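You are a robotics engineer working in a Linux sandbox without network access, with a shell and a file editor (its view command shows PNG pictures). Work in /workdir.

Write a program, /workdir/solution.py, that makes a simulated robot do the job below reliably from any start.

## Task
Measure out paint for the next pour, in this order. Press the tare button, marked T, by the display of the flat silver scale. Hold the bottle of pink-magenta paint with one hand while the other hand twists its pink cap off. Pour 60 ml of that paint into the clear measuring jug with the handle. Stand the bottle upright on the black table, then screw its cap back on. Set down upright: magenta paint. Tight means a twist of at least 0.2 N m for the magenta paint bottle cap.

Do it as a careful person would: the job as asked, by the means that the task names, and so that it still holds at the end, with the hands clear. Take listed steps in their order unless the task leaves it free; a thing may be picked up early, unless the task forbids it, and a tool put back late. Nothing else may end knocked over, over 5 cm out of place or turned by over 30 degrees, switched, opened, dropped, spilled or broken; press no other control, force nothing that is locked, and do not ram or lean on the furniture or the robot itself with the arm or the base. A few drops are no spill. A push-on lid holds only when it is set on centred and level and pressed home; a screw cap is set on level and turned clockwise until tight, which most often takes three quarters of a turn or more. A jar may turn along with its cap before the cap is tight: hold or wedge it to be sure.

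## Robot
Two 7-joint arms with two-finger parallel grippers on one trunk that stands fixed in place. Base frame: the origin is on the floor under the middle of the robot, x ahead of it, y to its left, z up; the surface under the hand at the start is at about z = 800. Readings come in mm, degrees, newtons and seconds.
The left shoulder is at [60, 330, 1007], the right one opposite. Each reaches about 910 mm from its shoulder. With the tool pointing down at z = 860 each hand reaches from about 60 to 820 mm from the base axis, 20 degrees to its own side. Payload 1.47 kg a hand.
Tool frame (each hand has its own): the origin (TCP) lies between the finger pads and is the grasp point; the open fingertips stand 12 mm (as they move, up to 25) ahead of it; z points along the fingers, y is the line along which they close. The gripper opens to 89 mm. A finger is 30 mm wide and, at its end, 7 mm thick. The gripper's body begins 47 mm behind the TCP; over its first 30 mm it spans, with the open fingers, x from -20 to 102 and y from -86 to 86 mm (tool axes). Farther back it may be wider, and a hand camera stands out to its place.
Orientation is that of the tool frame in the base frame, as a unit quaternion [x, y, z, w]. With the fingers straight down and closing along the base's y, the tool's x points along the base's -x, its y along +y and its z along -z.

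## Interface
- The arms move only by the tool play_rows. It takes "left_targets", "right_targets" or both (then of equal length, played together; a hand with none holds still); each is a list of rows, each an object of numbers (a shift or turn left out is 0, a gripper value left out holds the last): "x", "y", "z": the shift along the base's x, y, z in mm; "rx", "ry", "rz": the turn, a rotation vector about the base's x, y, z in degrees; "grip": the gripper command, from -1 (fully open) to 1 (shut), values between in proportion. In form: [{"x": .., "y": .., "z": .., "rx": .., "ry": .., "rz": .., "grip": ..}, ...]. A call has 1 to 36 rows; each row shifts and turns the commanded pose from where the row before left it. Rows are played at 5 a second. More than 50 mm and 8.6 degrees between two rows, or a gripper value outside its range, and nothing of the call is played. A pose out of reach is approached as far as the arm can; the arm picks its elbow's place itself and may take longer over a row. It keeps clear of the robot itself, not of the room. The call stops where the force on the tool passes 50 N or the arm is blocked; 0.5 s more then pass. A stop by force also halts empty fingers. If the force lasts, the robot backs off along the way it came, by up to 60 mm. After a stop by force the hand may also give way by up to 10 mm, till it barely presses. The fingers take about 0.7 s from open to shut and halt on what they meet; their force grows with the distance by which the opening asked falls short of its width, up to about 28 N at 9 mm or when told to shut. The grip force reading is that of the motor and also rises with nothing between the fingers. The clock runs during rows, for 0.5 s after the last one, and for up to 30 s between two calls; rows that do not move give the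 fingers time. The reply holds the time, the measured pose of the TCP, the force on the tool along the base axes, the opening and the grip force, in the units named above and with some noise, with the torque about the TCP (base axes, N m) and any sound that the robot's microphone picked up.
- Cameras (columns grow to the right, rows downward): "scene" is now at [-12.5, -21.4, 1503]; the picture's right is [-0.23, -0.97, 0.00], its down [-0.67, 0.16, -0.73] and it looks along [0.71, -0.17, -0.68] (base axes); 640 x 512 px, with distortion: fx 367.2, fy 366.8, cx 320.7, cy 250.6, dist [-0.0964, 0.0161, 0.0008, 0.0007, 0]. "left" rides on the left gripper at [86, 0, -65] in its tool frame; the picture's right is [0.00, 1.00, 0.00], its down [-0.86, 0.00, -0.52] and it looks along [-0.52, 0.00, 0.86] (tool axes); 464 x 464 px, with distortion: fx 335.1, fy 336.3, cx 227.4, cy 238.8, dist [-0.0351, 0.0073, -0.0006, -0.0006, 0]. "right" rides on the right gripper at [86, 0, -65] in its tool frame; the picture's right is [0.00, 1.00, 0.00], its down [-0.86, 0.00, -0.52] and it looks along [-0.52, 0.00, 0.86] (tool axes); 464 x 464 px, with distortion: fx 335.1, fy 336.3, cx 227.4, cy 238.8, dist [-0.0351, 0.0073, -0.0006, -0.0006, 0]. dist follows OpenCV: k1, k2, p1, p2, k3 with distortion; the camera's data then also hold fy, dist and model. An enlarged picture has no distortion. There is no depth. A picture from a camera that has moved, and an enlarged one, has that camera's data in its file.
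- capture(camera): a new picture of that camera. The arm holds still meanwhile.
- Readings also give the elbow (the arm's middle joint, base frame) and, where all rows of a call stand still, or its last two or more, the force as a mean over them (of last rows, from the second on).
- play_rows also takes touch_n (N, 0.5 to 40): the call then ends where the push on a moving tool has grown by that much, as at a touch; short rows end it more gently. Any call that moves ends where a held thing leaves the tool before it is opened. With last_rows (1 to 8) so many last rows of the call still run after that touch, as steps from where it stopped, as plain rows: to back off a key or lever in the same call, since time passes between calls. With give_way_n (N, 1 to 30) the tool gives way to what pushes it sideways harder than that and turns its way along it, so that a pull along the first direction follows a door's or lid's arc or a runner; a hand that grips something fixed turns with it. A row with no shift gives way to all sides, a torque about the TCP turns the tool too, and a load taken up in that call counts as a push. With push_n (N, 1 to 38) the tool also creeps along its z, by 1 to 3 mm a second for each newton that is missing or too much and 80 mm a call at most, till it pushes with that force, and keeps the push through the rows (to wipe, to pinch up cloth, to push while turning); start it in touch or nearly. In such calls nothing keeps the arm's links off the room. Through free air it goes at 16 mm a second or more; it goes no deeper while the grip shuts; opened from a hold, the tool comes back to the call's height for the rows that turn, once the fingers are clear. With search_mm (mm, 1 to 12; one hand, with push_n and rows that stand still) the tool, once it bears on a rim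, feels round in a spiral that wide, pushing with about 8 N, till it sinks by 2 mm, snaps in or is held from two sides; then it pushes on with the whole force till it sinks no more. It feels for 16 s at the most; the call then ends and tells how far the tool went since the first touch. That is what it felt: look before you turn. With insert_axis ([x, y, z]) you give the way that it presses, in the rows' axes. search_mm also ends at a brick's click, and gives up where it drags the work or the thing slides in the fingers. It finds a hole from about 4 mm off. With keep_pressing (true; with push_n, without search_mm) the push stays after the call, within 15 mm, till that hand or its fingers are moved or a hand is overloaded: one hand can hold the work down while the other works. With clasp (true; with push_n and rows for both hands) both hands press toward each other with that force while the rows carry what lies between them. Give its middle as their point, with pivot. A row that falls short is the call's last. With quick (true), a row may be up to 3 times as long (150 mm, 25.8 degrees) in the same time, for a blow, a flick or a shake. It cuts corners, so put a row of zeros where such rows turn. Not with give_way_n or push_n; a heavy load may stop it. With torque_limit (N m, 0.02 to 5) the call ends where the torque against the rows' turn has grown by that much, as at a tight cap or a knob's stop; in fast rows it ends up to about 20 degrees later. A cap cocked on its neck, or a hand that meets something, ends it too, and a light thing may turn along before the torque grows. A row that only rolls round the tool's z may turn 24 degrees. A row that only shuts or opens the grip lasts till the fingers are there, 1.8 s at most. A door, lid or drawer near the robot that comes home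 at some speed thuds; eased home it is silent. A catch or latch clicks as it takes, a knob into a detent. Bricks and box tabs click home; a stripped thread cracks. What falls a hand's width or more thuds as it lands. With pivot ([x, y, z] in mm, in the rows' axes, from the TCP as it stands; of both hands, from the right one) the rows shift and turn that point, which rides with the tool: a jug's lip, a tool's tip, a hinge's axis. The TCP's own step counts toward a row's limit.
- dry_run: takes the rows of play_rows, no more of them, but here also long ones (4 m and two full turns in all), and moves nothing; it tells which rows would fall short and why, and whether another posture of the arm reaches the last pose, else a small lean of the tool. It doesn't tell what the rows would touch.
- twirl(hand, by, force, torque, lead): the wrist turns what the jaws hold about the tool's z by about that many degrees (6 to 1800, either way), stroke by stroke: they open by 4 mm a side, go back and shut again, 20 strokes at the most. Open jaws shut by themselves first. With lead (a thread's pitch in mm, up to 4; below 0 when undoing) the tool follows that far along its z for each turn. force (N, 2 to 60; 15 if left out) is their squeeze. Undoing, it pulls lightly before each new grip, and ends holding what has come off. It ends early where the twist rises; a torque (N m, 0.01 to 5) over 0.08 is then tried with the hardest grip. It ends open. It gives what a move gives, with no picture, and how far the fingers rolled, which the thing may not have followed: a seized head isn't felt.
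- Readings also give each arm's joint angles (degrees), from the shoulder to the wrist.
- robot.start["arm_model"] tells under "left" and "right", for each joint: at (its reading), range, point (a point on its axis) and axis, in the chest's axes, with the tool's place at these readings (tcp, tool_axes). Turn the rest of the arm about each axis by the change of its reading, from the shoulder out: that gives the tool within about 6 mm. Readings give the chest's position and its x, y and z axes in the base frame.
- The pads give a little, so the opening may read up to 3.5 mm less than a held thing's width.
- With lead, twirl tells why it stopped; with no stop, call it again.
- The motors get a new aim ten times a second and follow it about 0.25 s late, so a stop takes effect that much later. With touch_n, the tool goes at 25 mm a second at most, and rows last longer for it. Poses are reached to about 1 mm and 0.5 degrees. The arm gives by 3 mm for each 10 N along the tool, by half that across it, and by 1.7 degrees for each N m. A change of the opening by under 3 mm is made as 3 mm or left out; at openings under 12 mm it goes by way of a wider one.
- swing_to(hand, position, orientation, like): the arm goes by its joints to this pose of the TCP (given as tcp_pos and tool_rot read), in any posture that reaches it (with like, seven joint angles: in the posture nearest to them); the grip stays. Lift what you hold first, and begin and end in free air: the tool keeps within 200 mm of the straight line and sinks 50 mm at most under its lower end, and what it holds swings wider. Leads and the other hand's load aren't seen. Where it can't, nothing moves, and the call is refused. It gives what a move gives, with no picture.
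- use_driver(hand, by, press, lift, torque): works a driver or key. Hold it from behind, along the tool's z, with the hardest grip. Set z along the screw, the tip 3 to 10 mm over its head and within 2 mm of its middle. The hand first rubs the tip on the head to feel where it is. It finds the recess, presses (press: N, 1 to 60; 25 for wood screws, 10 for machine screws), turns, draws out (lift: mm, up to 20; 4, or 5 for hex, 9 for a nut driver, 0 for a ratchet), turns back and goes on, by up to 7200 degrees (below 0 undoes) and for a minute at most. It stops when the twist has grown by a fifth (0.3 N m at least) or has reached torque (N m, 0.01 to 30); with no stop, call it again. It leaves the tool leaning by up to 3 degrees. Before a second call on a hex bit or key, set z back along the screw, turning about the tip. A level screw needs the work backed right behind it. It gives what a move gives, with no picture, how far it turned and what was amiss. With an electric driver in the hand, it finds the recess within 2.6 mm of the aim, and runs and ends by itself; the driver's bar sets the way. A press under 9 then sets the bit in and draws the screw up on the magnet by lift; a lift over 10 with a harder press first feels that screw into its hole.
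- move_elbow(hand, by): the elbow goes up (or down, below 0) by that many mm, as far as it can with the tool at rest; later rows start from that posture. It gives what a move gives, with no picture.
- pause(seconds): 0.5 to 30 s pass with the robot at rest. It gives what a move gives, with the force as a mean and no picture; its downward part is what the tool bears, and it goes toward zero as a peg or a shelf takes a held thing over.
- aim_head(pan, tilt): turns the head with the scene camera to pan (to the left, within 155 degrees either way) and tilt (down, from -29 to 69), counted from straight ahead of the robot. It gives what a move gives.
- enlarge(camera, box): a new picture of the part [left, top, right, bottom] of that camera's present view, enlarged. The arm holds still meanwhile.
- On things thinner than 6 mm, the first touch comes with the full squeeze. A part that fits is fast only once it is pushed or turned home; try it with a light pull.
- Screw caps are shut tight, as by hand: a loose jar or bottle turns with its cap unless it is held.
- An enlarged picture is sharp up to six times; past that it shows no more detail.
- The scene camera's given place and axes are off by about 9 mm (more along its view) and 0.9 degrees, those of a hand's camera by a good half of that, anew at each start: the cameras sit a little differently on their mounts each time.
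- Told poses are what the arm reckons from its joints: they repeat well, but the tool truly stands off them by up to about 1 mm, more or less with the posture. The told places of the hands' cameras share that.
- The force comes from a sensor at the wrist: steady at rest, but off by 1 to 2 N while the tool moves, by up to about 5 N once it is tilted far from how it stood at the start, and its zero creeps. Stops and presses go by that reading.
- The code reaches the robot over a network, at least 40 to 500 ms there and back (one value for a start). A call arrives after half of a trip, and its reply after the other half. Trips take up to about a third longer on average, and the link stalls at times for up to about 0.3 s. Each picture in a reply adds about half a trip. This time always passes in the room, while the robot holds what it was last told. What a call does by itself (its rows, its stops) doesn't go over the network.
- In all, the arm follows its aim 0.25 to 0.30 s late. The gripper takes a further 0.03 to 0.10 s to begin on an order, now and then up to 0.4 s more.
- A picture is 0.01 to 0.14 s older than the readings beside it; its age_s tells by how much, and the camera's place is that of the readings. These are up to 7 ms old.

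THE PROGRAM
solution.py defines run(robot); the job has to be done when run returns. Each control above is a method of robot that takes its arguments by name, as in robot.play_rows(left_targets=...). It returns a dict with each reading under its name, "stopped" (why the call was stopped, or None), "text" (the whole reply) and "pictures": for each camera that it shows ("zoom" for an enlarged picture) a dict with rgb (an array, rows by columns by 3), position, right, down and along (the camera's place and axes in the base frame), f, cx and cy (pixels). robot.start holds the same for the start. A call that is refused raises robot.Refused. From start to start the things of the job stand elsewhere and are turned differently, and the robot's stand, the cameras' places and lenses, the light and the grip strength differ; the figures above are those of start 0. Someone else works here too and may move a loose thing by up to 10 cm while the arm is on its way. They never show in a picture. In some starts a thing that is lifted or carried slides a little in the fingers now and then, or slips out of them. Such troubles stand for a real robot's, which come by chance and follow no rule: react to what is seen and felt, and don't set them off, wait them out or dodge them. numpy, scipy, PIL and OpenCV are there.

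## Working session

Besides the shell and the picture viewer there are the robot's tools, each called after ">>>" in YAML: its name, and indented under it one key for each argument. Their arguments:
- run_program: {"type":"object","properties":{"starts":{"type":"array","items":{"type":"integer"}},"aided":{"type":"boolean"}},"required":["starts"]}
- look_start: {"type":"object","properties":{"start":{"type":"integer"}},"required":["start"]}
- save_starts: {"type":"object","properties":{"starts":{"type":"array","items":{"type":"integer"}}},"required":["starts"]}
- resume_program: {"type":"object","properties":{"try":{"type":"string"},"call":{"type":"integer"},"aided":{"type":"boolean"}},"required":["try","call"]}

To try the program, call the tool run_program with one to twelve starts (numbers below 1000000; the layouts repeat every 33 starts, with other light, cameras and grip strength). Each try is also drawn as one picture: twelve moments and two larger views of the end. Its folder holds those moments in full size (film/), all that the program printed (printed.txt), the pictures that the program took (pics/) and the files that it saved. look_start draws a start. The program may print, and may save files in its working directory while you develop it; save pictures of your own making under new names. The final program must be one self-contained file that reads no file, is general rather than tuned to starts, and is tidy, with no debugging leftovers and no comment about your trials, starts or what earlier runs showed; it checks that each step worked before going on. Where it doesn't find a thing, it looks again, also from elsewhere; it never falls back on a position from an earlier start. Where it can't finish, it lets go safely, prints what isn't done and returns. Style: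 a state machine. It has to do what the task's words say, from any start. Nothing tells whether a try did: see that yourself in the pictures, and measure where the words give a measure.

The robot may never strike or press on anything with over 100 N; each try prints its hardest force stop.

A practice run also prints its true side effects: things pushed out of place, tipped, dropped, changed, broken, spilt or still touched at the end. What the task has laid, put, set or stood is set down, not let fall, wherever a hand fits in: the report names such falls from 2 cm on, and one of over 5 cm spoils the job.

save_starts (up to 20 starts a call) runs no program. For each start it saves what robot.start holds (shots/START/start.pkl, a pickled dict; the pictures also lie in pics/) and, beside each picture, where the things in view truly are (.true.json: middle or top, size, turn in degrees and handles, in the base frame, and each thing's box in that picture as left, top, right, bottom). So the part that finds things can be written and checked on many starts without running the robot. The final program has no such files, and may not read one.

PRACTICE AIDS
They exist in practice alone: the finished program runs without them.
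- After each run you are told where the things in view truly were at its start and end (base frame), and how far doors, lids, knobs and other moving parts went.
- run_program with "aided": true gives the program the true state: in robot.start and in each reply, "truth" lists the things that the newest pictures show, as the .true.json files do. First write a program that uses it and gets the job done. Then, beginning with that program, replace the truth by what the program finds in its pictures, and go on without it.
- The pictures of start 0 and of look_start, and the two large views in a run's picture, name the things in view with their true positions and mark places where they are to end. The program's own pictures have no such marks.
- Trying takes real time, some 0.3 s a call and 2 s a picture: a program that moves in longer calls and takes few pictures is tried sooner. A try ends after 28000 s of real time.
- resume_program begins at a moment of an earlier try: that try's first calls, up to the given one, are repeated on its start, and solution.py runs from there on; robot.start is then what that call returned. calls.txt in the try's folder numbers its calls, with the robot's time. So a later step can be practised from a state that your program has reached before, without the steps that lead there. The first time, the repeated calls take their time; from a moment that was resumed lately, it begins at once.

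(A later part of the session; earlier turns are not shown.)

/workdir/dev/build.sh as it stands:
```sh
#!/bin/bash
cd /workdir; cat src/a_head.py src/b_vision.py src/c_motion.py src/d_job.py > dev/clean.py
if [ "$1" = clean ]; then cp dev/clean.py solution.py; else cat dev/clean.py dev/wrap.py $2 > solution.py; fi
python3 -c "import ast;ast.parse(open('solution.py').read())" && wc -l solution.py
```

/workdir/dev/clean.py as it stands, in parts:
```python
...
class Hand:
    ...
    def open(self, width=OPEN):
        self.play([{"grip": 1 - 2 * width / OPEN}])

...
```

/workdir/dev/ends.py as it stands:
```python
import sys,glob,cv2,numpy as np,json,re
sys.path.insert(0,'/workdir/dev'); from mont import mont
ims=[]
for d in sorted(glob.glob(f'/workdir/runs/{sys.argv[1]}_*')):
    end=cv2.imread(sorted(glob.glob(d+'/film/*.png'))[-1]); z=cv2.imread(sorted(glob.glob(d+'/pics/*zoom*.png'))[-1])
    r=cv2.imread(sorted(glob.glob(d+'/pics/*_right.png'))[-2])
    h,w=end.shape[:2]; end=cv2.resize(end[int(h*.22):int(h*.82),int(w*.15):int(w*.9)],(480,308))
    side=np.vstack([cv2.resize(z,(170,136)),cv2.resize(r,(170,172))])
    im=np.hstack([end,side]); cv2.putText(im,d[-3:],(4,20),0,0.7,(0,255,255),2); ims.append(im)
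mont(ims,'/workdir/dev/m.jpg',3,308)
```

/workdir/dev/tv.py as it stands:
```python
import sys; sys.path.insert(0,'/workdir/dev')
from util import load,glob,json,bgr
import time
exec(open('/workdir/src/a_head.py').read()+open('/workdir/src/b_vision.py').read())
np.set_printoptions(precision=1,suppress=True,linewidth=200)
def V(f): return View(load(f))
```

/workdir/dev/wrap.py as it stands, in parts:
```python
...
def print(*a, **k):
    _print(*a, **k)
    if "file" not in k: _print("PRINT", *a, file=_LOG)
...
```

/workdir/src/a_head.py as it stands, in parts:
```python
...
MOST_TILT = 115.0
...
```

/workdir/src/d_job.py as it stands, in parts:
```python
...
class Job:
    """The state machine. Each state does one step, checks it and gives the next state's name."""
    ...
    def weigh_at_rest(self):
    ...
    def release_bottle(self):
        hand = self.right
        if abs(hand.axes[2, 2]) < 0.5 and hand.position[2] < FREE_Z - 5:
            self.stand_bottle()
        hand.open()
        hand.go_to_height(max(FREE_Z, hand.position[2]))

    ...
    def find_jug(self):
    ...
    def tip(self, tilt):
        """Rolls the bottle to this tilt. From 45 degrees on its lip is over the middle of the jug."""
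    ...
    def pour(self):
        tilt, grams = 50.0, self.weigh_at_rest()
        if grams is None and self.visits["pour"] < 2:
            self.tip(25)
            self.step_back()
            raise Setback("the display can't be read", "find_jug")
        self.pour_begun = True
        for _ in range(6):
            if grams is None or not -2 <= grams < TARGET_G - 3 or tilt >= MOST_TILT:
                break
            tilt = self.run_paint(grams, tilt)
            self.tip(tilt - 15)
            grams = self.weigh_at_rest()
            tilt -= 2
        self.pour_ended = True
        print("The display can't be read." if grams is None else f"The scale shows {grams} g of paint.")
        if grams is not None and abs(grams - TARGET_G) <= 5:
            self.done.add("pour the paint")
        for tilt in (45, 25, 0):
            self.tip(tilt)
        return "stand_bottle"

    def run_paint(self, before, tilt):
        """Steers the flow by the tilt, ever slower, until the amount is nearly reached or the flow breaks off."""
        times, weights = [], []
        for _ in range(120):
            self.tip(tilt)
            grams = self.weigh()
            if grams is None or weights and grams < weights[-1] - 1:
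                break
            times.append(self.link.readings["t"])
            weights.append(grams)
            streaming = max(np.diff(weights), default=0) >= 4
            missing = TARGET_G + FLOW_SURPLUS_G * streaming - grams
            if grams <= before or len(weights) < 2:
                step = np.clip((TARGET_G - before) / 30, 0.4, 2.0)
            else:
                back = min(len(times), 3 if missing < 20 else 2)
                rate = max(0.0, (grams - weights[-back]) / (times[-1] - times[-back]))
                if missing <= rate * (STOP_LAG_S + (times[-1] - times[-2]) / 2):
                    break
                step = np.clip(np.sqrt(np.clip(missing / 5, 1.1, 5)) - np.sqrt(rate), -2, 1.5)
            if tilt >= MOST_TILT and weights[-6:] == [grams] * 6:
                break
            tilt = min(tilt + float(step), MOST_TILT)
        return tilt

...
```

View /workdir/dev/m.jpg

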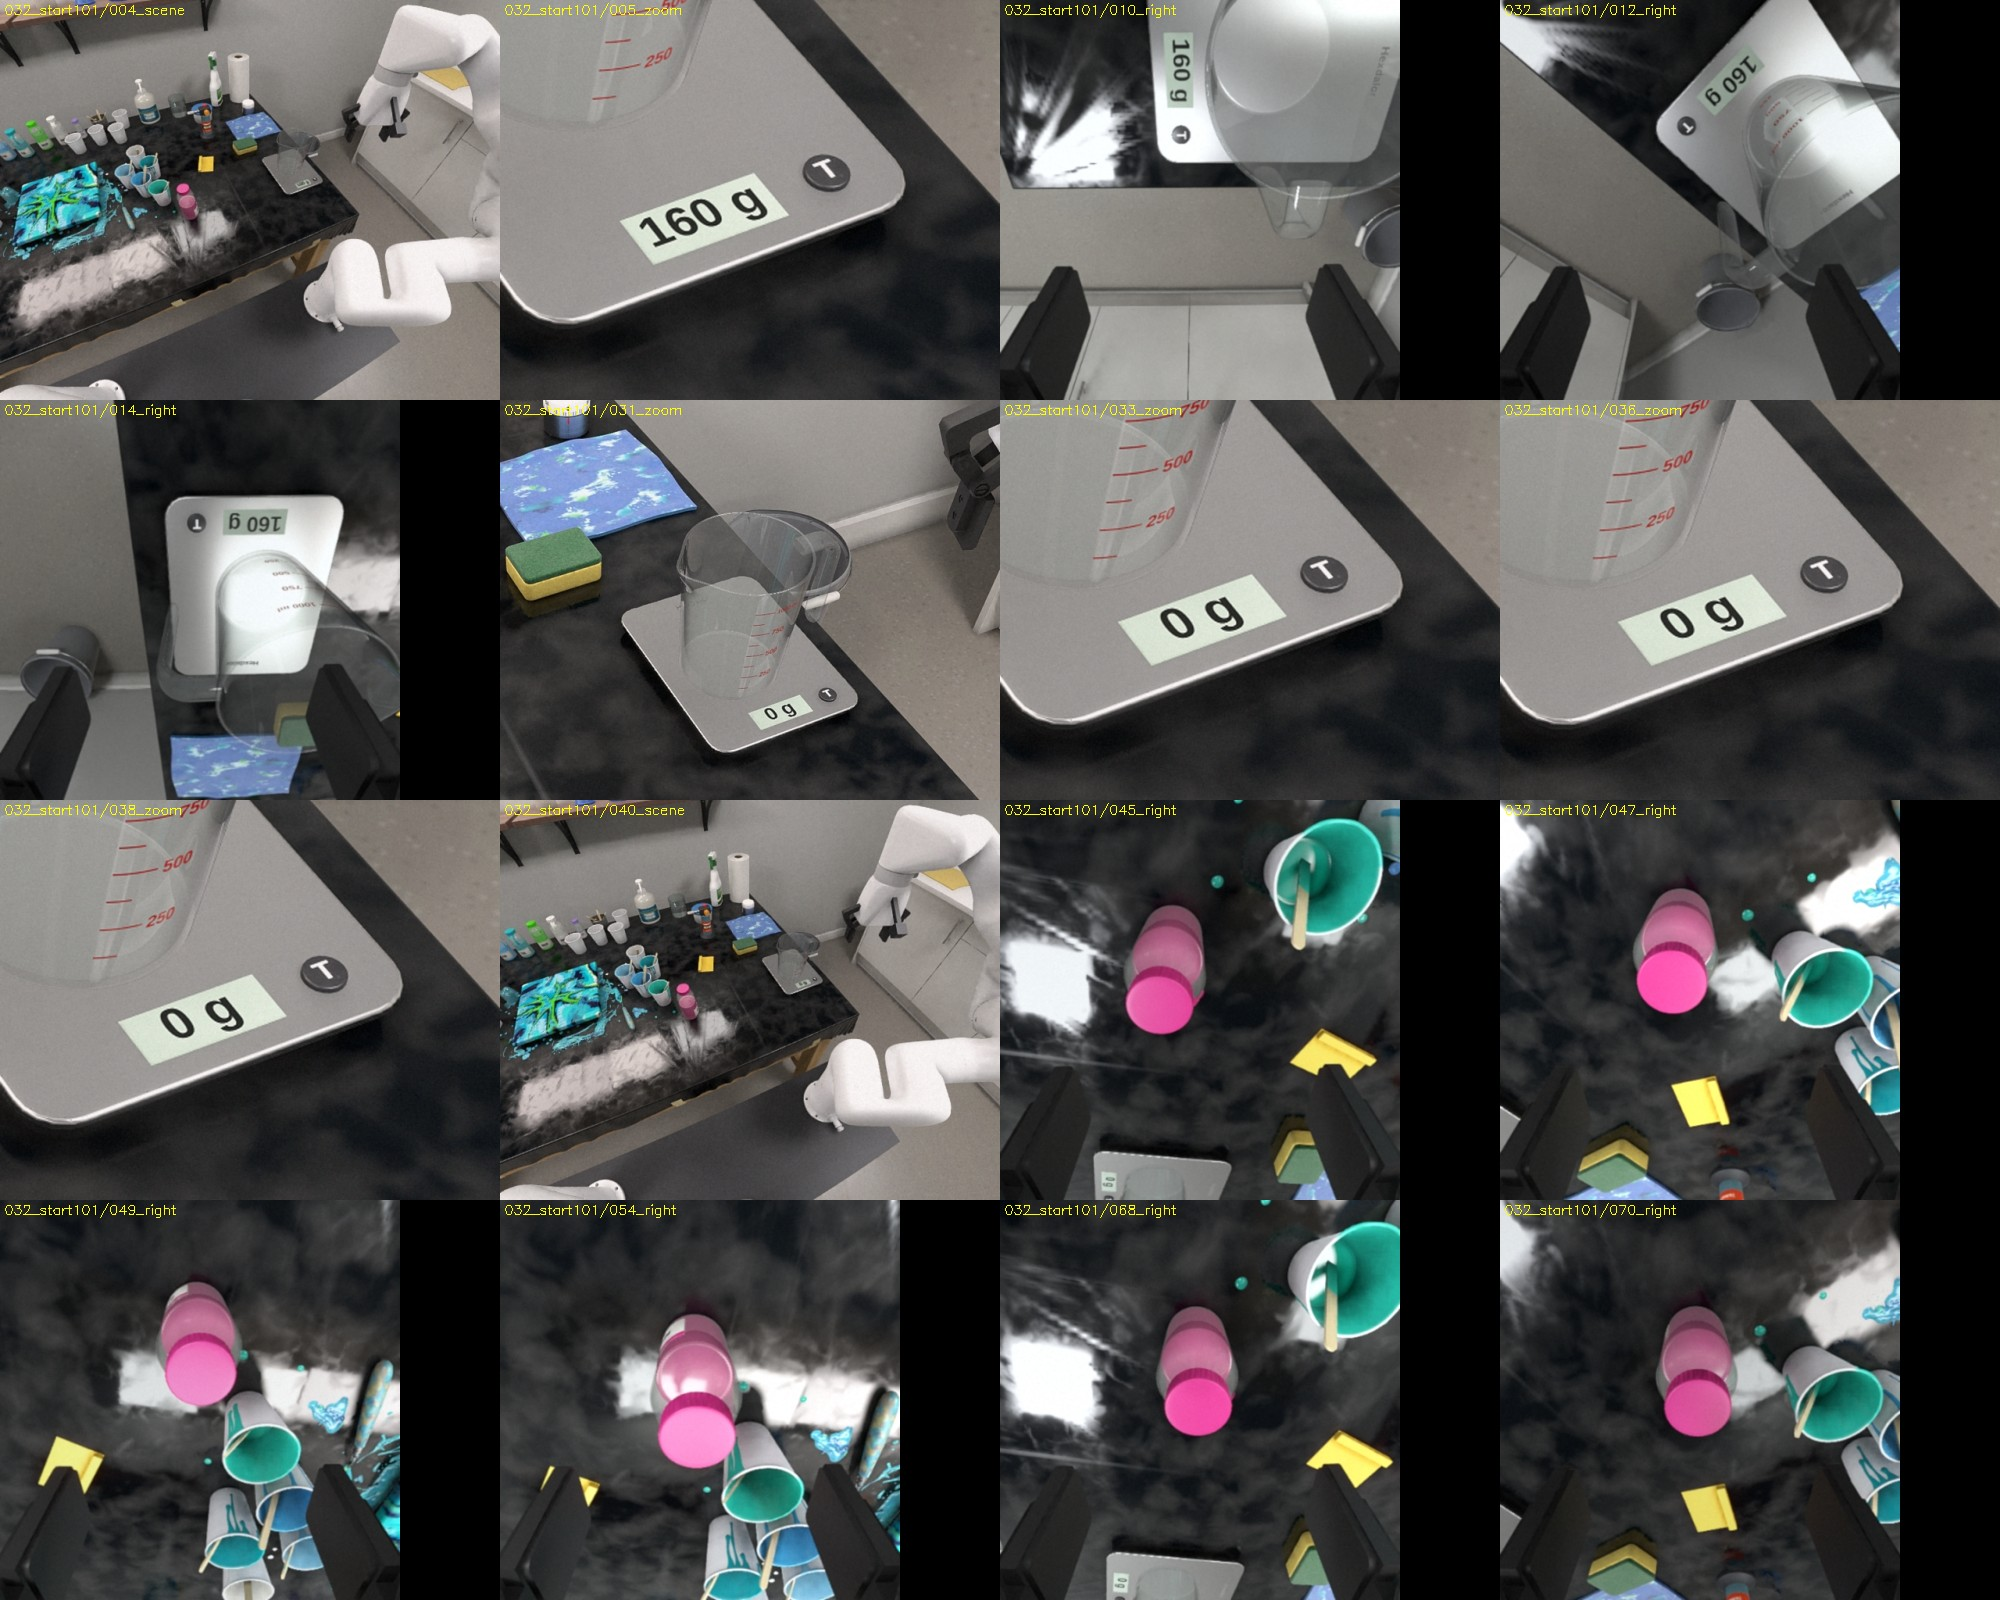

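>>> run_program:
  starts: [111,112,113,114,115,116,117,118,119,120,121]

```text
start 111: the program ran to its end; ended at 436 s after 253 calls; force stops 0; side effects: none; picture: runs/033_start111/film.png
truly, at the start (base frame, mm): scale tare button middle [394.0, -485.0, 819.0], slid to -0.0 (shut 0.0, open 2.0); magenta paint bottle middle [335.0, 7.0, 867.0], turned -153.0 degrees; measuring jug middle [498.0, -445.0, 890.0], turned -90.0 degrees; painting table middle [700.0, 400.0, 400.0], turned -90.0 degrees; magenta paint bottle cap middle [335.0, 7.0, 931.0], turned -153.0 degrees; aqua stirring stick middle [541.0, 62.0, 853.0], turned -107.0 degrees; aqua paint cup middle [545.0, 73.0, 840.0], turned -90.0 degrees; blue stirring stick middle [629.0, 117.0, 856.0], turned -35.0 degrees; blue paint cup middle [612.0, 124.0, 840.0], turned -90.0 degrees; painting spatula middle [581.0, 222.0, 810.0], turned -169.0 degrees
truly, at the end (base frame, mm): scale tare button middle [394.0, -485.0, 819.0], slid to -0.0 (shut 0.0, open 2.0); magenta paint bottle middle [370.0, 25.0, 867.0], turned -155.0 degrees; measuring jug middle [498.0, -445.0, 890.0], turned -90.0 degrees; painting table middle [700.0, 400.0, 400.0], turned -90.0 degrees; magenta paint bottle cap middle [370.0, 25.0, 931.0], turned -54.0 degrees; aqua stirring stick middle [541.0, 62.0, 853.0], turned -107.0 degrees; aqua paint cup middle [545.0, 73.0, 840.0], turned -90.0 degrees; blue stirring stick middle [629.0, 117.0, 856.0], turned -35.0 degrees; blue paint cup middle [612.0, 124.0, 840.0], turned -90.0 degrees; painting spatula middle [581.0, 222.0, 810.0], turned -169.0 degrees; teal stirring stick middle [695.0, 73.0, 853.0], turned -77.0 degrees; teal paint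 cup middle [693.0, 84.0, 840.0], turned -90.0 degrees; plastic paint spreader middle [670.0, -130.0, 804.0], turned -20.0 degrees
truly, parts that move: scale tare button slides from 0 (shut) to 2 (open) mm: -0 at the start, -0 to 1.4 on the way, -0 at the end
The scale shows 60 g of paint.
The job is done.

start 112: the program ran to its end; ended at 470 s after 280 calls; force stops 0; side effects: none; picture: runs/033_start112/film.png
truly, at the start (base frame, mm): scale tare button middle [394.0, -485.0, 819.0], slid to -0.0 (shut 0.0, open 2.0); magenta paint bottle middle [526.0, -169.0, 867.0], turned 90.0 degrees; measuring jug middle [498.0, -445.0, 890.0], turned -90.0 degrees; painting table middle [700.0, 400.0, 400.0], turned -90.0 degrees; aqua stirring stick middle [541.0, 62.0, 853.0], turned -107.0 degrees; magenta paint bottle cap middle [526.0, -169.0, 931.0], turned 90.0 degrees; aqua paint cup middle [545.0, 73.0, 840.0], turned -90.0 degrees; blue stirring stick middle [629.0, 117.0, 856.0], turned -35.0 degrees; blue paint cup middle [612.0, 124.0, 840.0], turned -90.0 degrees; painting spatula middle [581.0, 222.0, 810.0], turned -169.0 degrees; teal stirring stick middle [695.0, 73.0, 853.0], turned -77.0 degrees; pale blue stirring stick middle [689.0, 167.0, 853.0], turned -66.0 degrees; teal paint cup middle [693.0, 84.0, 840.0], turned -90.0 degrees; pale blue paint cup middle [684.0, 177.0, 840.0], turned -90.0 degrees
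truly, at the end (base frame, mm): scale tare button middle [394.0, -485.0, 819.0], slid to -0.0 (shut 0.0, open 2.0); magenta paint bottle middle [368.0, 27.0, 867.0], turned 85.0 degrees; measuring jug middle [498.0, -445.0, 890.0], turned -90.0 degrees; painting table middle [700.0, 400.0, 400.0], turned -90.0 degrees; magenta paint bottle cap middle [368.0, 27.0, 931.0], turned -176.0 degrees; aqua stirring stick middle [541.0, 62.0, 853.0], turned -107.0 degrees; aqua paint cup middle [545.0, 73.0, 840.0], turned -90.0 degrees; blue stirring stick middle [629.0, 117.0, 856.0], turned -35.0 degrees; blue paint cup middle [612.0, 124.0, 840.0], turned -90.0 degrees; painting spatula middle [581.0, 222.0, 810.0], turned -169.0 degrees; teal stirring stick middle [695.0, 73.0, 853.0], turned -77.0 degrees; teal paint cup middle [693.0, 84.0, 840.0], turned -90.0 degrees; plastic paint spreader middle [670.0, -130.0, 804.0], turned -20.0 degrees
truly, parts that move: scale tare button slides from 0 (shut) to 2 (open) mm: -0 at the start, -0 to 1.2 on the way, -0 at the end; torch gas knob turns from 0 (shut) to 90 (open) degrees: 0 at the start, 0 to 0 on the way, 0 at the end; torch igniter slides from 0 (shut) to 5 (open) mm: -0 at the start, -0 to -0 on the way, -0 at the end
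The scale shows 61 g of paint.
The job is done.

start 113: the program ran to its end; ended at 369 s after 259 calls; force stops 0; side effects: none; picture: runs/033_start113/film.png
truly, at the start (base frame, mm): scale tare button middle [394.0, -485.0, 819.0], slid to -0.0 (shut 0.0, open 2.0); magenta paint bottle middle [234.0, -72.0, 867.0], turned 18.0 degrees; measuring jug middle [498.0, -445.0, 890.0], turned -90.0 degrees; painting table middle [700.0, 400.0, 400.0], turned -90.0 degrees; magenta paint bottle cap middle [234.0, -72.0, 931.0], turned 18.0 degrees; aqua stirring stick middle [541.0, 62.0, 853.0], turned -107.0 degrees; aqua paint cup middle [545.0, 73.0, 840.0], turned -90.0 degrees
truly, at the end (base frame, mm): scale tare button middle [394.0, -485.0, 819.0], slid to -0.0 (shut 0.0, open 2.0); magenta paint bottle middle [370.0, 25.0, 867.0], turned 20.0 degrees; measuring jug middle [498.0, -445.0, 890.0], turned -90.0 degrees; painting table middle [700.0, 400.0, 400.0], turned -90.0 degrees; magenta paint bottle cap middle [370.0, 25.0, 931.0], turned 118.0 degrees; aqua stirring stick middle [541.0, 62.0, 853.0], turned -107.0 degrees; aqua paint cup middle [545.0, 73.0, 840.0], turned -90.0 degrees; blue stirring stick middle [629.0, 117.0, 856.0], turned -35.0 degrees; blue paint cup middle [612.0, 124.0, 840.0], turned -90.0 degrees; painting spatula middle [581.0, 222.0, 810.0], turned -169.0 degrees; teal stirring stick middle [695.0, 73.0, 853.0], turned -77.0 degrees; teal paint cup middle [693.0, 84.0, 840.0], turned -90.0 degrees; plastic paint spreader middle [670.0, -130.0, 804.0], turned -20.0 degrees
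truly, parts that move: scale tare button slides from 0 (shut) to 2 (open) mm: -0 at the start, -0 to 1.2 on the way, -0 at the end
The scale shows 57 g of paint.
The job is done.

start 114: the program ran to its end; ended at 469 s after 254 calls; force stops 0; side effects: none; picture: runs/033_start114/film.png
truly, at the start (base frame, mm): scale tare button middle [394.0, -485.0, 819.0], slid to -0.0 (shut 0.0, open 2.0); magenta paint bottle middle [345.0, -113.0, 867.0], turned -42.0 degrees; measuring jug middle [498.0, -445.0, 890.0], turned -90.0 degrees; painting table middle [700.0, 400.0, 400.0], turned -90.0 degrees; magenta paint bottle cap middle [345.0, -113.0, 931.0], turned -42.0 degrees; aqua stirring stick middle [541.0, 62.0, 853.0], turned -107.0 degrees; aqua paint cup middle [545.0, 73.0, 840.0], turned -90.0 degrees
truly, at the end (base frame, mm): scale tare button middle [394.0, -485.0, 819.0], slid to -0.0 (shut 0.0, open 2.0); magenta paint bottle middle [367.0, 25.0, 867.0], turned -38.0 degrees; measuring jug middle [474.0, -426.0, 890.0], turned -91.0 degrees; painting table middle [700.0, 400.0, 400.0], turned -90.0 degrees; magenta paint bottle cap middle [367.0, 25.0, 931.0], turned 61.0 degrees; aqua stirring stick middle [541.0, 62.0, 853.0], turned -107.0 degrees; aqua paint cup middle [545.0, 73.0, 840.0], turned -90.0 degrees; blue stirring stick middle [629.0, 117.0, 856.0], turned -35.0 degrees; blue paint cup middle [612.0, 124.0, 840.0], turned -90.0 degrees; painting spatula middle [581.0, 222.0, 810.0], turned -169.0 degrees; teal stirring stick middle [695.0, 73.0, 853.0], turned -77.0 degrees; teal paint cup middle [693.0, 84.0, 840.0], turned -90.0 degrees; plastic paint spreader middle [670.0, -130.0, 804.0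], turned -20.0 degrees
truly, parts that move: scale tare button slides from 0 (shut) to 2 (open) mm: -0 at the start, -0 to 1.6 on the way, -0 at the end
The scale shows 60 g of paint.
The job is done.

start 115: the program ran to its end; ended at 454 s after 289 calls; force stops 0; side effects: none; picture: runs/033_start115/film.png
truly, at the start (base frame, mm): scale tare button middle [394.0, -485.0, 819.0], slid to -0.0 (shut 0.0, open 2.0); magenta paint bottle middle [364.0, -121.0, 867.0], turned 128.0 degrees; measuring jug middle [498.0, -445.0, 890.0], turned -90.0 degrees; painting table middle [700.0, 400.0, 400.0], turned -90.0 degrees; magenta paint bottle cap middle [364.0, -121.0, 931.0], turned 128.0 degrees; aqua stirring stick middle [541.0, 62.0, 853.0], turned -107.0 degrees; aqua paint cup middle [545.0, 73.0, 840.0], turned -90.0 degrees
truly, at the end (base frame, mm): scale tare button middle [394.0, -485.0, 819.0], slid to -0.0 (shut 0.0, open 2.0); magenta paint bottle middle [368.0, 25.0, 867.0], turned 115.0 degrees; measuring jug middle [498.0, -445.0, 890.0], turned -90.0 degrees; painting table middle [700.0, 400.0, 400.0], turned -90.0 degrees; magenta paint bottle cap middle [368.0, 25.0, 931.0], turned -144.0 degrees; aqua stirring stick middle [541.0, 62.0, 853.0], turned -107.0 degrees; aqua paint cup middle [545.0, 73.0, 840.0], turned -90.0 degrees; blue stirring stick middle [629.0, 117.0, 856.0], turned -35.0 degrees; blue paint cup middle [612.0, 124.0, 840.0], turned -90.0 degrees; painting spatula middle [581.0, 222.0, 810.0], turned -169.0 degrees; teal stirring stick middle [695.0, 73.0, 853.0], turned -77.0 degrees; teal paint cup middle [693.0, 84.0, 840.0], turned -90.0 degrees
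truly, parts that move: scale tare button slides from 0 (shut) to 2 (open) mm: -0 at the start, -0 to 1.6 on the way, -0 at the end
fetch bottle: the bottle slipped from the fingers
The scale shows 61 g of paint.
The job is done.

start 116: the program ran to its end; ended at 440 s after 275 calls; force stops 0; side effects: none; picture: runs/033_start116/film.png
truly, at the start (base frame, mm): scale tare button middle [394.0, -435.0, 819.0], slid to -0.0 (shut 0.0, open 2.0); magenta paint bottle middle [442.0, 31.0, 867.0], turned 132.0 degrees; measuring jug middle [498.0, -395.0, 890.0], turned -90.0 degrees; painting table middle [700.0, 450.0, 400.0], turned -90.0 degrees; magenta paint bottle cap middle [442.0, 31.0, 931.0], turned 132.0 degrees; aqua stirring stick middle [541.0, 112.0, 853.0], turned -107.0 degrees; aqua paint cup middle [545.0, 123.0, 840.0], turned -90.0 degrees; blue stirring stick middle [629.0, 167.0, 856.0], turned -35.0 degrees
truly, at the end (base frame, mm): scale tare button middle [394.0, -435.0, 819.0], slid to -0.0 (shut 0.0, open 2.0); magenta paint bottle middle [367.0, 77.0, 867.0], turned 140.0 degrees; measuring jug middle [498.0, -395.0, 890.0], turned -90.0 degrees; painting table middle [700.0, 450.0, 400.0], turned -90.0 degrees; magenta paint bottle cap middle [367.0, 77.0, 931.0], turned -125.0 degrees; aqua paint cup middle [545.0, 123.0, 840.0], turned -90.0 degrees; blue stirring stick middle [629.0, 167.0, 856.0], turned -35.0 degrees; blue paint cup middle [612.0, 174.0, 840.0], turned -90.0 degrees; painting spatula middle [581.0, 272.0, 810.0], turned -169.0 degrees; teal stirring stick middle [695.0, 123.0, 853.0], turned -77.0 degrees; teal paint cup middle [693.0, 134.0, 840.0], turned -90.0 degrees
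truly, parts that move: scale tare button slides from 0 (shut) to 2 (open) mm: -0 at the start, -0 to 1.5 on the way, -0 at the end
The scale shows 61 g of paint.
The job is done.

start 117: the program ran to its end; ended at 370 s after 263 calls; force stops 0; side effects: none; picture: runs/033_start117/film.png
truly, at the start (base frame, mm): scale tare button middle [394.0, -435.0, 819.0], slid to -0.0 (shut 0.0, open 2.0); magenta paint bottle middle [344.0, 53.0, 867.0], turned 92.0 degrees; measuring jug middle [498.0, -395.0, 890.0], turned -90.0 degrees; painting table middle [700.0, 450.0, 400.0], turned -90.0 degrees; magenta paint bottle cap middle [344.0, 53.0, 931.0], turned 92.0 degrees
truly, at the end (base frame, mm): scale tare button middle [394.0, -435.0, 819.0], slid to -0.0 (shut 0.0, open 2.0); magenta paint bottle middle [369.0, 77.0, 867.0], turned 85.0 degrees; measuring jug middle [498.0, -395.0, 890.0], turned -90.0 degrees; painting table middle [700.0, 450.0, 400.0], turned -90.0 degrees; magenta paint bottle cap middle [369.0, 77.0, 931.0], turned -161.0 degrees; aqua stirring stick middle [541.0, 112.0, 853.0], turned -107.0 degrees; aqua paint cup middle [545.0, 123.0, 840.0], turned -90.0 degrees; blue stirring stick middle [629.0, 167.0, 856.0], turned -35.0 degrees; blue paint cup middle [612.0, 174.0, 840.0], turned -90.0 degrees; painting spatula middle [581.0, 272.0, 810.0], turned -169.0 degrees; teal stirring stick middle [695.0, 123.0, 853.0], turned -77.0 degrees; teal paint cup middle [693.0, 134.0, 840.0], turned -90.0 degrees
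truly, parts that move: scale tare button slides from 0 (shut) to 2 (open) mm: -0 at the start, -0 to 1.6 on the way, -0 at the end
The scale shows 61 g of paint.
The job is done.

start 118: the program ran to its end; ended at 425 s after 263 calls; force stops 0; side effects: none; picture: runs/033_start118/film.png
truly, at the start (base frame, mm): scale tare button middle [394.0, -435.0, 819.0], slid to -0.0 (shut 0.0, open 2.0); magenta paint bottle middle [385.0, -170.0, 867.0], turned -106.0 degrees; measuring jug middle [498.0, -395.0, 890.0], turned -90.0 degrees; painting table middle [700.0, 450.0, 400.0], turned -90.0 degrees; magenta paint bottle cap middle [385.0, -170.0, 931.0], turned -106.0 degrees; aqua stirring stick middle [541.0, 112.0, 853.0], turned -107.0 degrees; aqua paint cup middle [545.0, 123.0, 840.0], turned -90.0 degrees; blue stirring stick middle [629.0, 167.0, 856.0], turned -35.0 degrees; scale middle [480.0, -380.0, 809.0], turned -90.0 degrees; blue paint cup middle [612.0, 174.0, 840.0], turned -90.0 degrees
truly, at the end (base frame, mm): scale tare button middle [394.0, -435.0, 819.0], slid to -0.0 (shut 0.0, open 2.0); magenta paint bottle middle [367.0, 78.0, 867.0], turned -105.0 degrees; measuring jug middle [498.0, -395.0, 890.0], turned -90.0 degrees; painting table middle [700.0, 450.0, 400.0], turned -90.0 degrees; magenta paint bottle cap middle [367.0, 78.0, 931.0], turned 4.0 degrees; aqua stirring stick middle [541.0, 112.0, 853.0], turned -107.0 degrees; aqua paint cup middle [545.0, 123.0, 840.0], turned -90.0 degrees; blue stirring stick middle [629.0, 167.0, 856.0], turned -35.0 degrees; blue paint cup middle [612.0, 174.0, 840.0], turned -90.0 degrees; painting spatula middle [581.0, 272.0, 810.0], turned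 -169.0 degrees; teal stirring stick middle [695.0, 123.0, 853.0], turned -77.0 degrees; teal paint cup middle [693.0, 134.0, 840.0], turned -90.0 degrees
truly, parts that move: scale tare button slides from 0 (shut) to 2 (open) mm: -0 at the start, -0 to 1.2 on the way, -0 at the end
The scale shows 61 g of paint.
The job is done.

start 119: the program ran to its end; ended at 381 s after 256 calls; force stops 0; side effects: none; picture: runs/033_start119/film.png
truly, at the start (base frame, mm): scale tare button middle [394.0, -485.0, 819.0], slid to -0.0 (shut 0.0, open 2.0); magenta paint bottle middle [411.0, -130.0, 867.0], turned 3.0 degrees; measuring jug middle [498.0, -445.0, 890.0], turned -90.0 degrees; painting table middle [700.0, 400.0, 400.0], turned -90.0 degrees; magenta paint bottle cap middle [411.0, -130.0, 931.0], turned 3.0 degrees; aqua stirring stick middle [541.0, 62.0, 853.0], turned -107.0 degrees; aqua paint cup middle [545.0, 73.0, 840.0], turned -90.0 degrees; painting spatula middle [581.0, 222.0, 810.0], turned -169.0 degrees
truly, at the end (base frame, mm): scale tare button middle [394.0, -485.0, 819.0], slid to -0.0 (shut 0.0, open 2.0); magenta paint bottle middle [367.0, 27.0, 867.0], turned -5.0 degrees; measuring jug middle [498.0, -445.0, 890.0], turned -90.0 degrees; painting table middle [700.0, 400.0, 400.0], turned -90.0 degrees; magenta paint bottle cap middle [367.0, 27.0, 931.0], turned 96.0 degrees; aqua stirring stick middle [541.0, 62.0, 853.0], turned -107.0 degrees; aqua paint cup middle [545.0, 73.0, 840.0], turned -90.0 degrees; blue stirring stick middle [629.0, 117.0, 856.0], turned -35.0 degrees; blue paint cup middle [612.0, 124.0, 840.0], turned -90.0 degrees; painting spatula middle [581.0, 222.0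, 810.0], turned -169.0 degrees; teal stirring stick middle [695.0, 73.0, 853.0], turned -77.0 degrees; teal paint cup middle [693.0, 84.0, 840.0], turned -90.0 degrees; plastic paint spreader middle [670.0, -130.0, 804.0], turned -20.0 degrees
truly, parts that move: scale tare button slides from 0 (shut) to 2 (open) mm: -0 at the start, -0 to 1.2 on the way, -0 at the end
The scale shows 59 g of paint.
The job is done.

start 120: the program ran to its end; ended at 400 s after 253 calls; force stops 0; side effects: none; picture: runs/033_start120/film.png
truly, at the start (base frame, mm): scale tare button middle [394.0, -485.0, 819.0], slid to -0.0 (shut 0.0, open 2.0); magenta paint bottle middle [347.0, -57.0, 867.0], turned 115.0 degrees; measuring jug middle [498.0, -445.0, 890.0], turned -90.0 degrees; painting table middle [700.0, 400.0, 400.0], turned -90.0 degrees; magenta paint bottle cap middle [347.0, -57.0, 931.0], turned 115.0 degrees; aqua stirring stick middle [541.0, 62.0, 853.0], turned -107.0 degrees; aqua paint cup middle [545.0, 73.0, 840.0], turned -90.0 degrees
truly, at the end (base frame, mm): scale tare button middle [394.0, -485.0, 819.0], slid to -0.0 (shut 0.0, open 2.0); magenta paint bottle middle [368.0, 29.0, 867.0], turned 114.0 degrees; measuring jug middle [498.0, -445.0, 890.0], turned -90.0 degrees; painting table middle [700.0, 400.0, 400.0], turned -90.0 degrees; magenta paint bottle cap middle [368.0, 29.0, 931.0], turned -150.0 degrees; aqua paint cup middle [545.0, 73.0, 840.0], turned -90.0 degrees; blue stirring stick middle [629.0, 117.0, 856.0], turned -35.0 degrees; blue paint cup middle [612.0, 124.0, 840.0], turned -90.0 degrees; painting spatula middle [581.0, 222.0, 810.0], turned -169.0 degrees; teal stirring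 stick middle [695.0, 73.0, 853.0], turned -77.0 degrees; teal paint cup middle [693.0, 84.0, 840.0], turned -90.0 degrees; plastic paint spreader middle [670.0, -130.0, 804.0], turned -20.0 degrees
truly, parts that move: scale tare button slides from 0 (shut) to 2 (open) mm: -0 at the start, -0 to 1.6 on the way, -0 at the end
The scale shows 57 g of paint.
The job is done.

start 121: the program ran to its end; ended at 380 s after 263 calls; force stops 0; side effects: none; picture: runs/033_start121/film.png
truly, at the start (base frame, mm): scale tare button middle [444.0, -435.0, 819.0], slid to -0.0 (shut 0.0, open 2.0); magenta paint bottle middle [471.0, 56.0, 867.0], turned -1.0 degrees; measuring jug middle [548.0, -395.0, 890.0], turned -90.0 degrees; painting table middle [750.0, 450.0, 400.0], turned -90.0 degrees; magenta paint bottle cap middle [471.0, 56.0, 931.0], turned -1.0 degrees; aqua stirring stick middle [591.0, 112.0, 853.0], turned -107.0 degrees
truly, at the end (base frame, mm): scale tare button middle [444.0, -435.0, 819.0], slid to -0.0 (shut 0.0, open 2.0); magenta paint bottle middle [415.0, 77.0, 867.0], turned -5.0 degrees; measuring jug middle [548.0, -395.0, 890.0], turned -90.0 degrees; painting table middle [750.0, 450.0, 400.0], turned -90.0 degrees; magenta paint bottle cap middle [415.0, 77.0, 931.0], turned 105.0 degrees; aqua paint cup middle [595.0, 123.0, 840.0], turned -90.0 degrees; blue stirring stick middle [679.0, 167.0, 856.0], turned -35.0 degrees; blue paint cup middle [662.0, 174.0, 840.0], turned -90.0 degrees; painting spatula middle [631.0, 272.0, 810.0], turned -169.0 degrees; teal stirring stick middle [745.0, 123.0, 853.0], turned -77.0 degrees; teal paint cup middle [743.0, 134.0, 840.0], turned -90.0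 degrees; plastic paint spreader middle [720.0, -80.0, 804.0], turned -20.0 degrees
truly, parts that move: scale tare button slides from 0 (shut) to 2 (open) mm: -0 at the start, -0 to 1.5 on the way, -0 at the end
The scale shows 60 g of paint.
The job is done.
```

```bash
cd /workdir; for f in runs/*/log.txt; do n=$(grep -c "\[JUG" $f); [ $n -gt 1 ] && { echo $f $n; grep "\[JUG" $f | head -4 | sed -E 's/ el=\[[^]]*\]//; s/ q=\[[^]]*\]//; s/, /,/g; s/\[tle.*//' | cut -c1-200; }; done 2>/dev/null | head -50; python3 dev/ends.py 033
```

```text
runs/026_start19/log.txt 3
1 t=2.1 prepare>park>swing swing_to L p=[330.4,299.1,1200.0] w=89.0 g=0.2 F=[0.1,0.1,0.0] 
7 t=10.2 tare>locate>_inj play_rows R p=[405.3,-439.9,1022.2] w=89.0 g=0.1 F=[0.0,0.0,0.2] 
8 t=11.8 tare>locate>face play_rows R p=[404.8,-440.2,1022.9] w=89.0 g=0.1 F=[0.1,-0.4,0.0] 
```

View /workdir/dev/m.jpg

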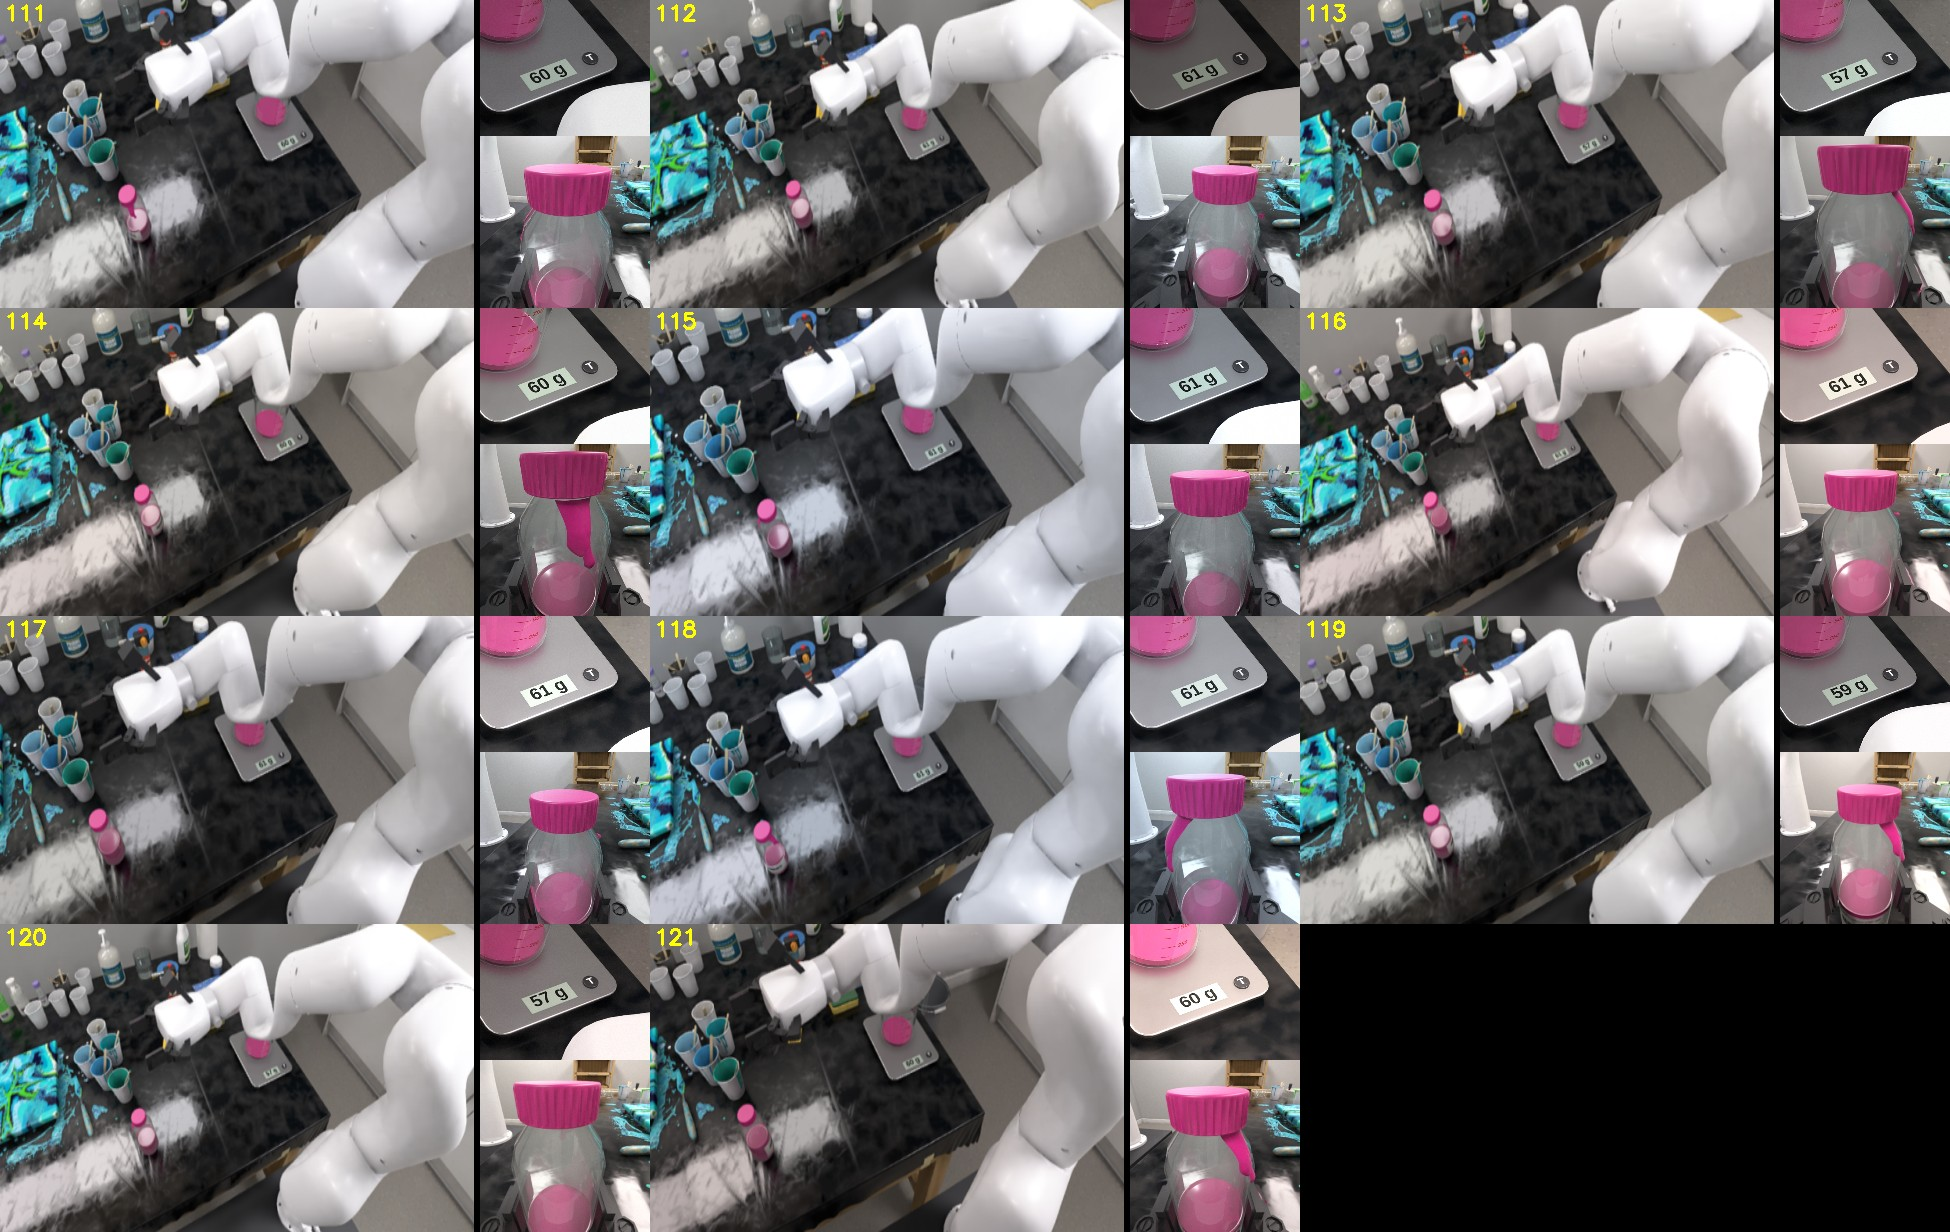

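```bash
cd /workdir; cat > dev/t14.py <<'E'
exec(open('/workdir/dev/tv.py').read())
for run,plate in (('032_start101',(530,-480,818)),('033_start114',(480,-430,818))):
    for f in sorted(glob.glob(f'/workdir/runs/{run}/pics/*.png'))[3:9]:
        v=V(f)
        if 'zoom' in f and v.focal[0]>2500: continue
        print(run,f[-14:],v.origin,find_jug(v,np.array(plate,float),100))
E
python3 dev/t14.py; grep "\[JUG" runs/026_start19/log.txt | sed -E 's/.*(t=[0-9.]+).*(p=\[[^]]*\]).*(F=\[[^]]*\]).*(\[JUG[^]]*\]).*/\1 \2 \3 \4/'
python3 - <<'E'
def sub(f,a,b,n=1):
    s=open(f).read(); assert s.count(a)==n,(f,a,s.count(a)); open(f,'w').write(s.replace(a,b))
D='/workdir/src/d_job.py'
sub(D,'''        tilt, grams = 50.0, self.weigh_at_rest()
''','''        """Pours, tips back and weighs; what is missing then is topped up with little more tilt than before."""
        tilt, limit, grams = 50.0, MOST_TILT, self.weigh_at_rest()
''')
sub(D,'''        for _ in range(6):
            if grams is None or not -2 <= grams < TARGET_G - 3 or tilt >= MOST_TILT:
                break
            tilt = self.run_paint(grams, tilt)
            self.tip(tilt - 15)
            grams = self.weigh_at_rest()
            tilt -= 2
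''','''        for shortfall in (2, 2, 3, 3, 3, 3):
            if grams is None or not -2 <= grams < TARGET_G - shortfall:
                break
            tilt = self.run_paint(grams, tilt, limit)
            self.tip(tilt - 15)
            grams = self.weigh_at_rest()
            if grams is not None:
                tilt, limit = tilt - 2, min(tilt + (TARGET_G - grams) / 2, MOST_TILT)
''')
sub(D,'def run_paint(self, before, tilt):','def run_paint(self, before, tilt, limit):')
sub(D,'if tilt >= MOST_TILT and weights','if tilt >= limit and weights')
sub(D,'tilt = min(tilt + float(step), MOST_TILT)','tilt = min(tilt + float(step), limit)')
E
cat > dev/x6.py <<'E'

def pour(self):
    global TARGET_G
    TARGET_G = 51; tilt = self.run_paint(0, 50, MOST_TILT); self.tip(tilt - 15); grams = self.weigh_at_rest()
    out = [f"{grams}@{tilt:.1f}"]
    for k in range(5):
        TARGET_G = grams + 3
        tilt = self.run_paint(grams, tilt - 2, tilt + 1.5); self.tip(tilt - 15); g2 = self.weigh_at_rest()
        out.append(f"+{g2 - grams}@{tilt:.1f}"); grams = g2
    print(*out)
    for tilt in (45, 25, 0): self.tip(tilt)
    self.release_bottle()
    return "finished"
Job.pour = pour
E
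dev/build.sh dev dev/x6.py
```

```text
032_start101 /004_scene.png [ -24.7  -36.  1492.3] None
032_start101 /010_right.png [ 457.4 -451.8 1087.2] None
032_start101 /012_right.png [ 396.2 -477.1 1087. ] [ 518. -466.  963.]
032_start101 /014_right.png [ 371.3 -536.6 1087.8] [ 520. -464.  963.]
032_start101 s/031_zoom.png [ -24.7  -36.  1492.3] [ 536. -470.  963.]
033_start114 /005_scene.png [ -24.7  -36.1 1492.4] [ 520. -470.  963.]
033_start114 /011_right.png [ 406.4 -438.4 1087.3] None
033_start114 /013_right.png [ 393.3 -390.5 1087.3] [ 380. -470.  963.]
033_start114 /015_right.png [ 333.4 -416.  1087.7] [ 468. -406.  963.]
033_start114 /018_right.png [ 307.5 -476.9 1086.5] [ 468. -408.  963.]
t=2.1 p=[330.4, 299.1, 1200.0] F=[0.1, 0.1, 0.0] [JUG [498.0, -395.0, 890.0]
t=10.2 p=[405.3, -439.9, 1022.2] F=[0.0, 0.0, 0.2] [JUG [509.0, -389.0, 890.0]
t=11.8 p=[404.8, -440.2, 1022.9] F=[0.1, -0.4, 0.0] [JUG [525.0, -381.0, 890.0]
1220 solution.py
```

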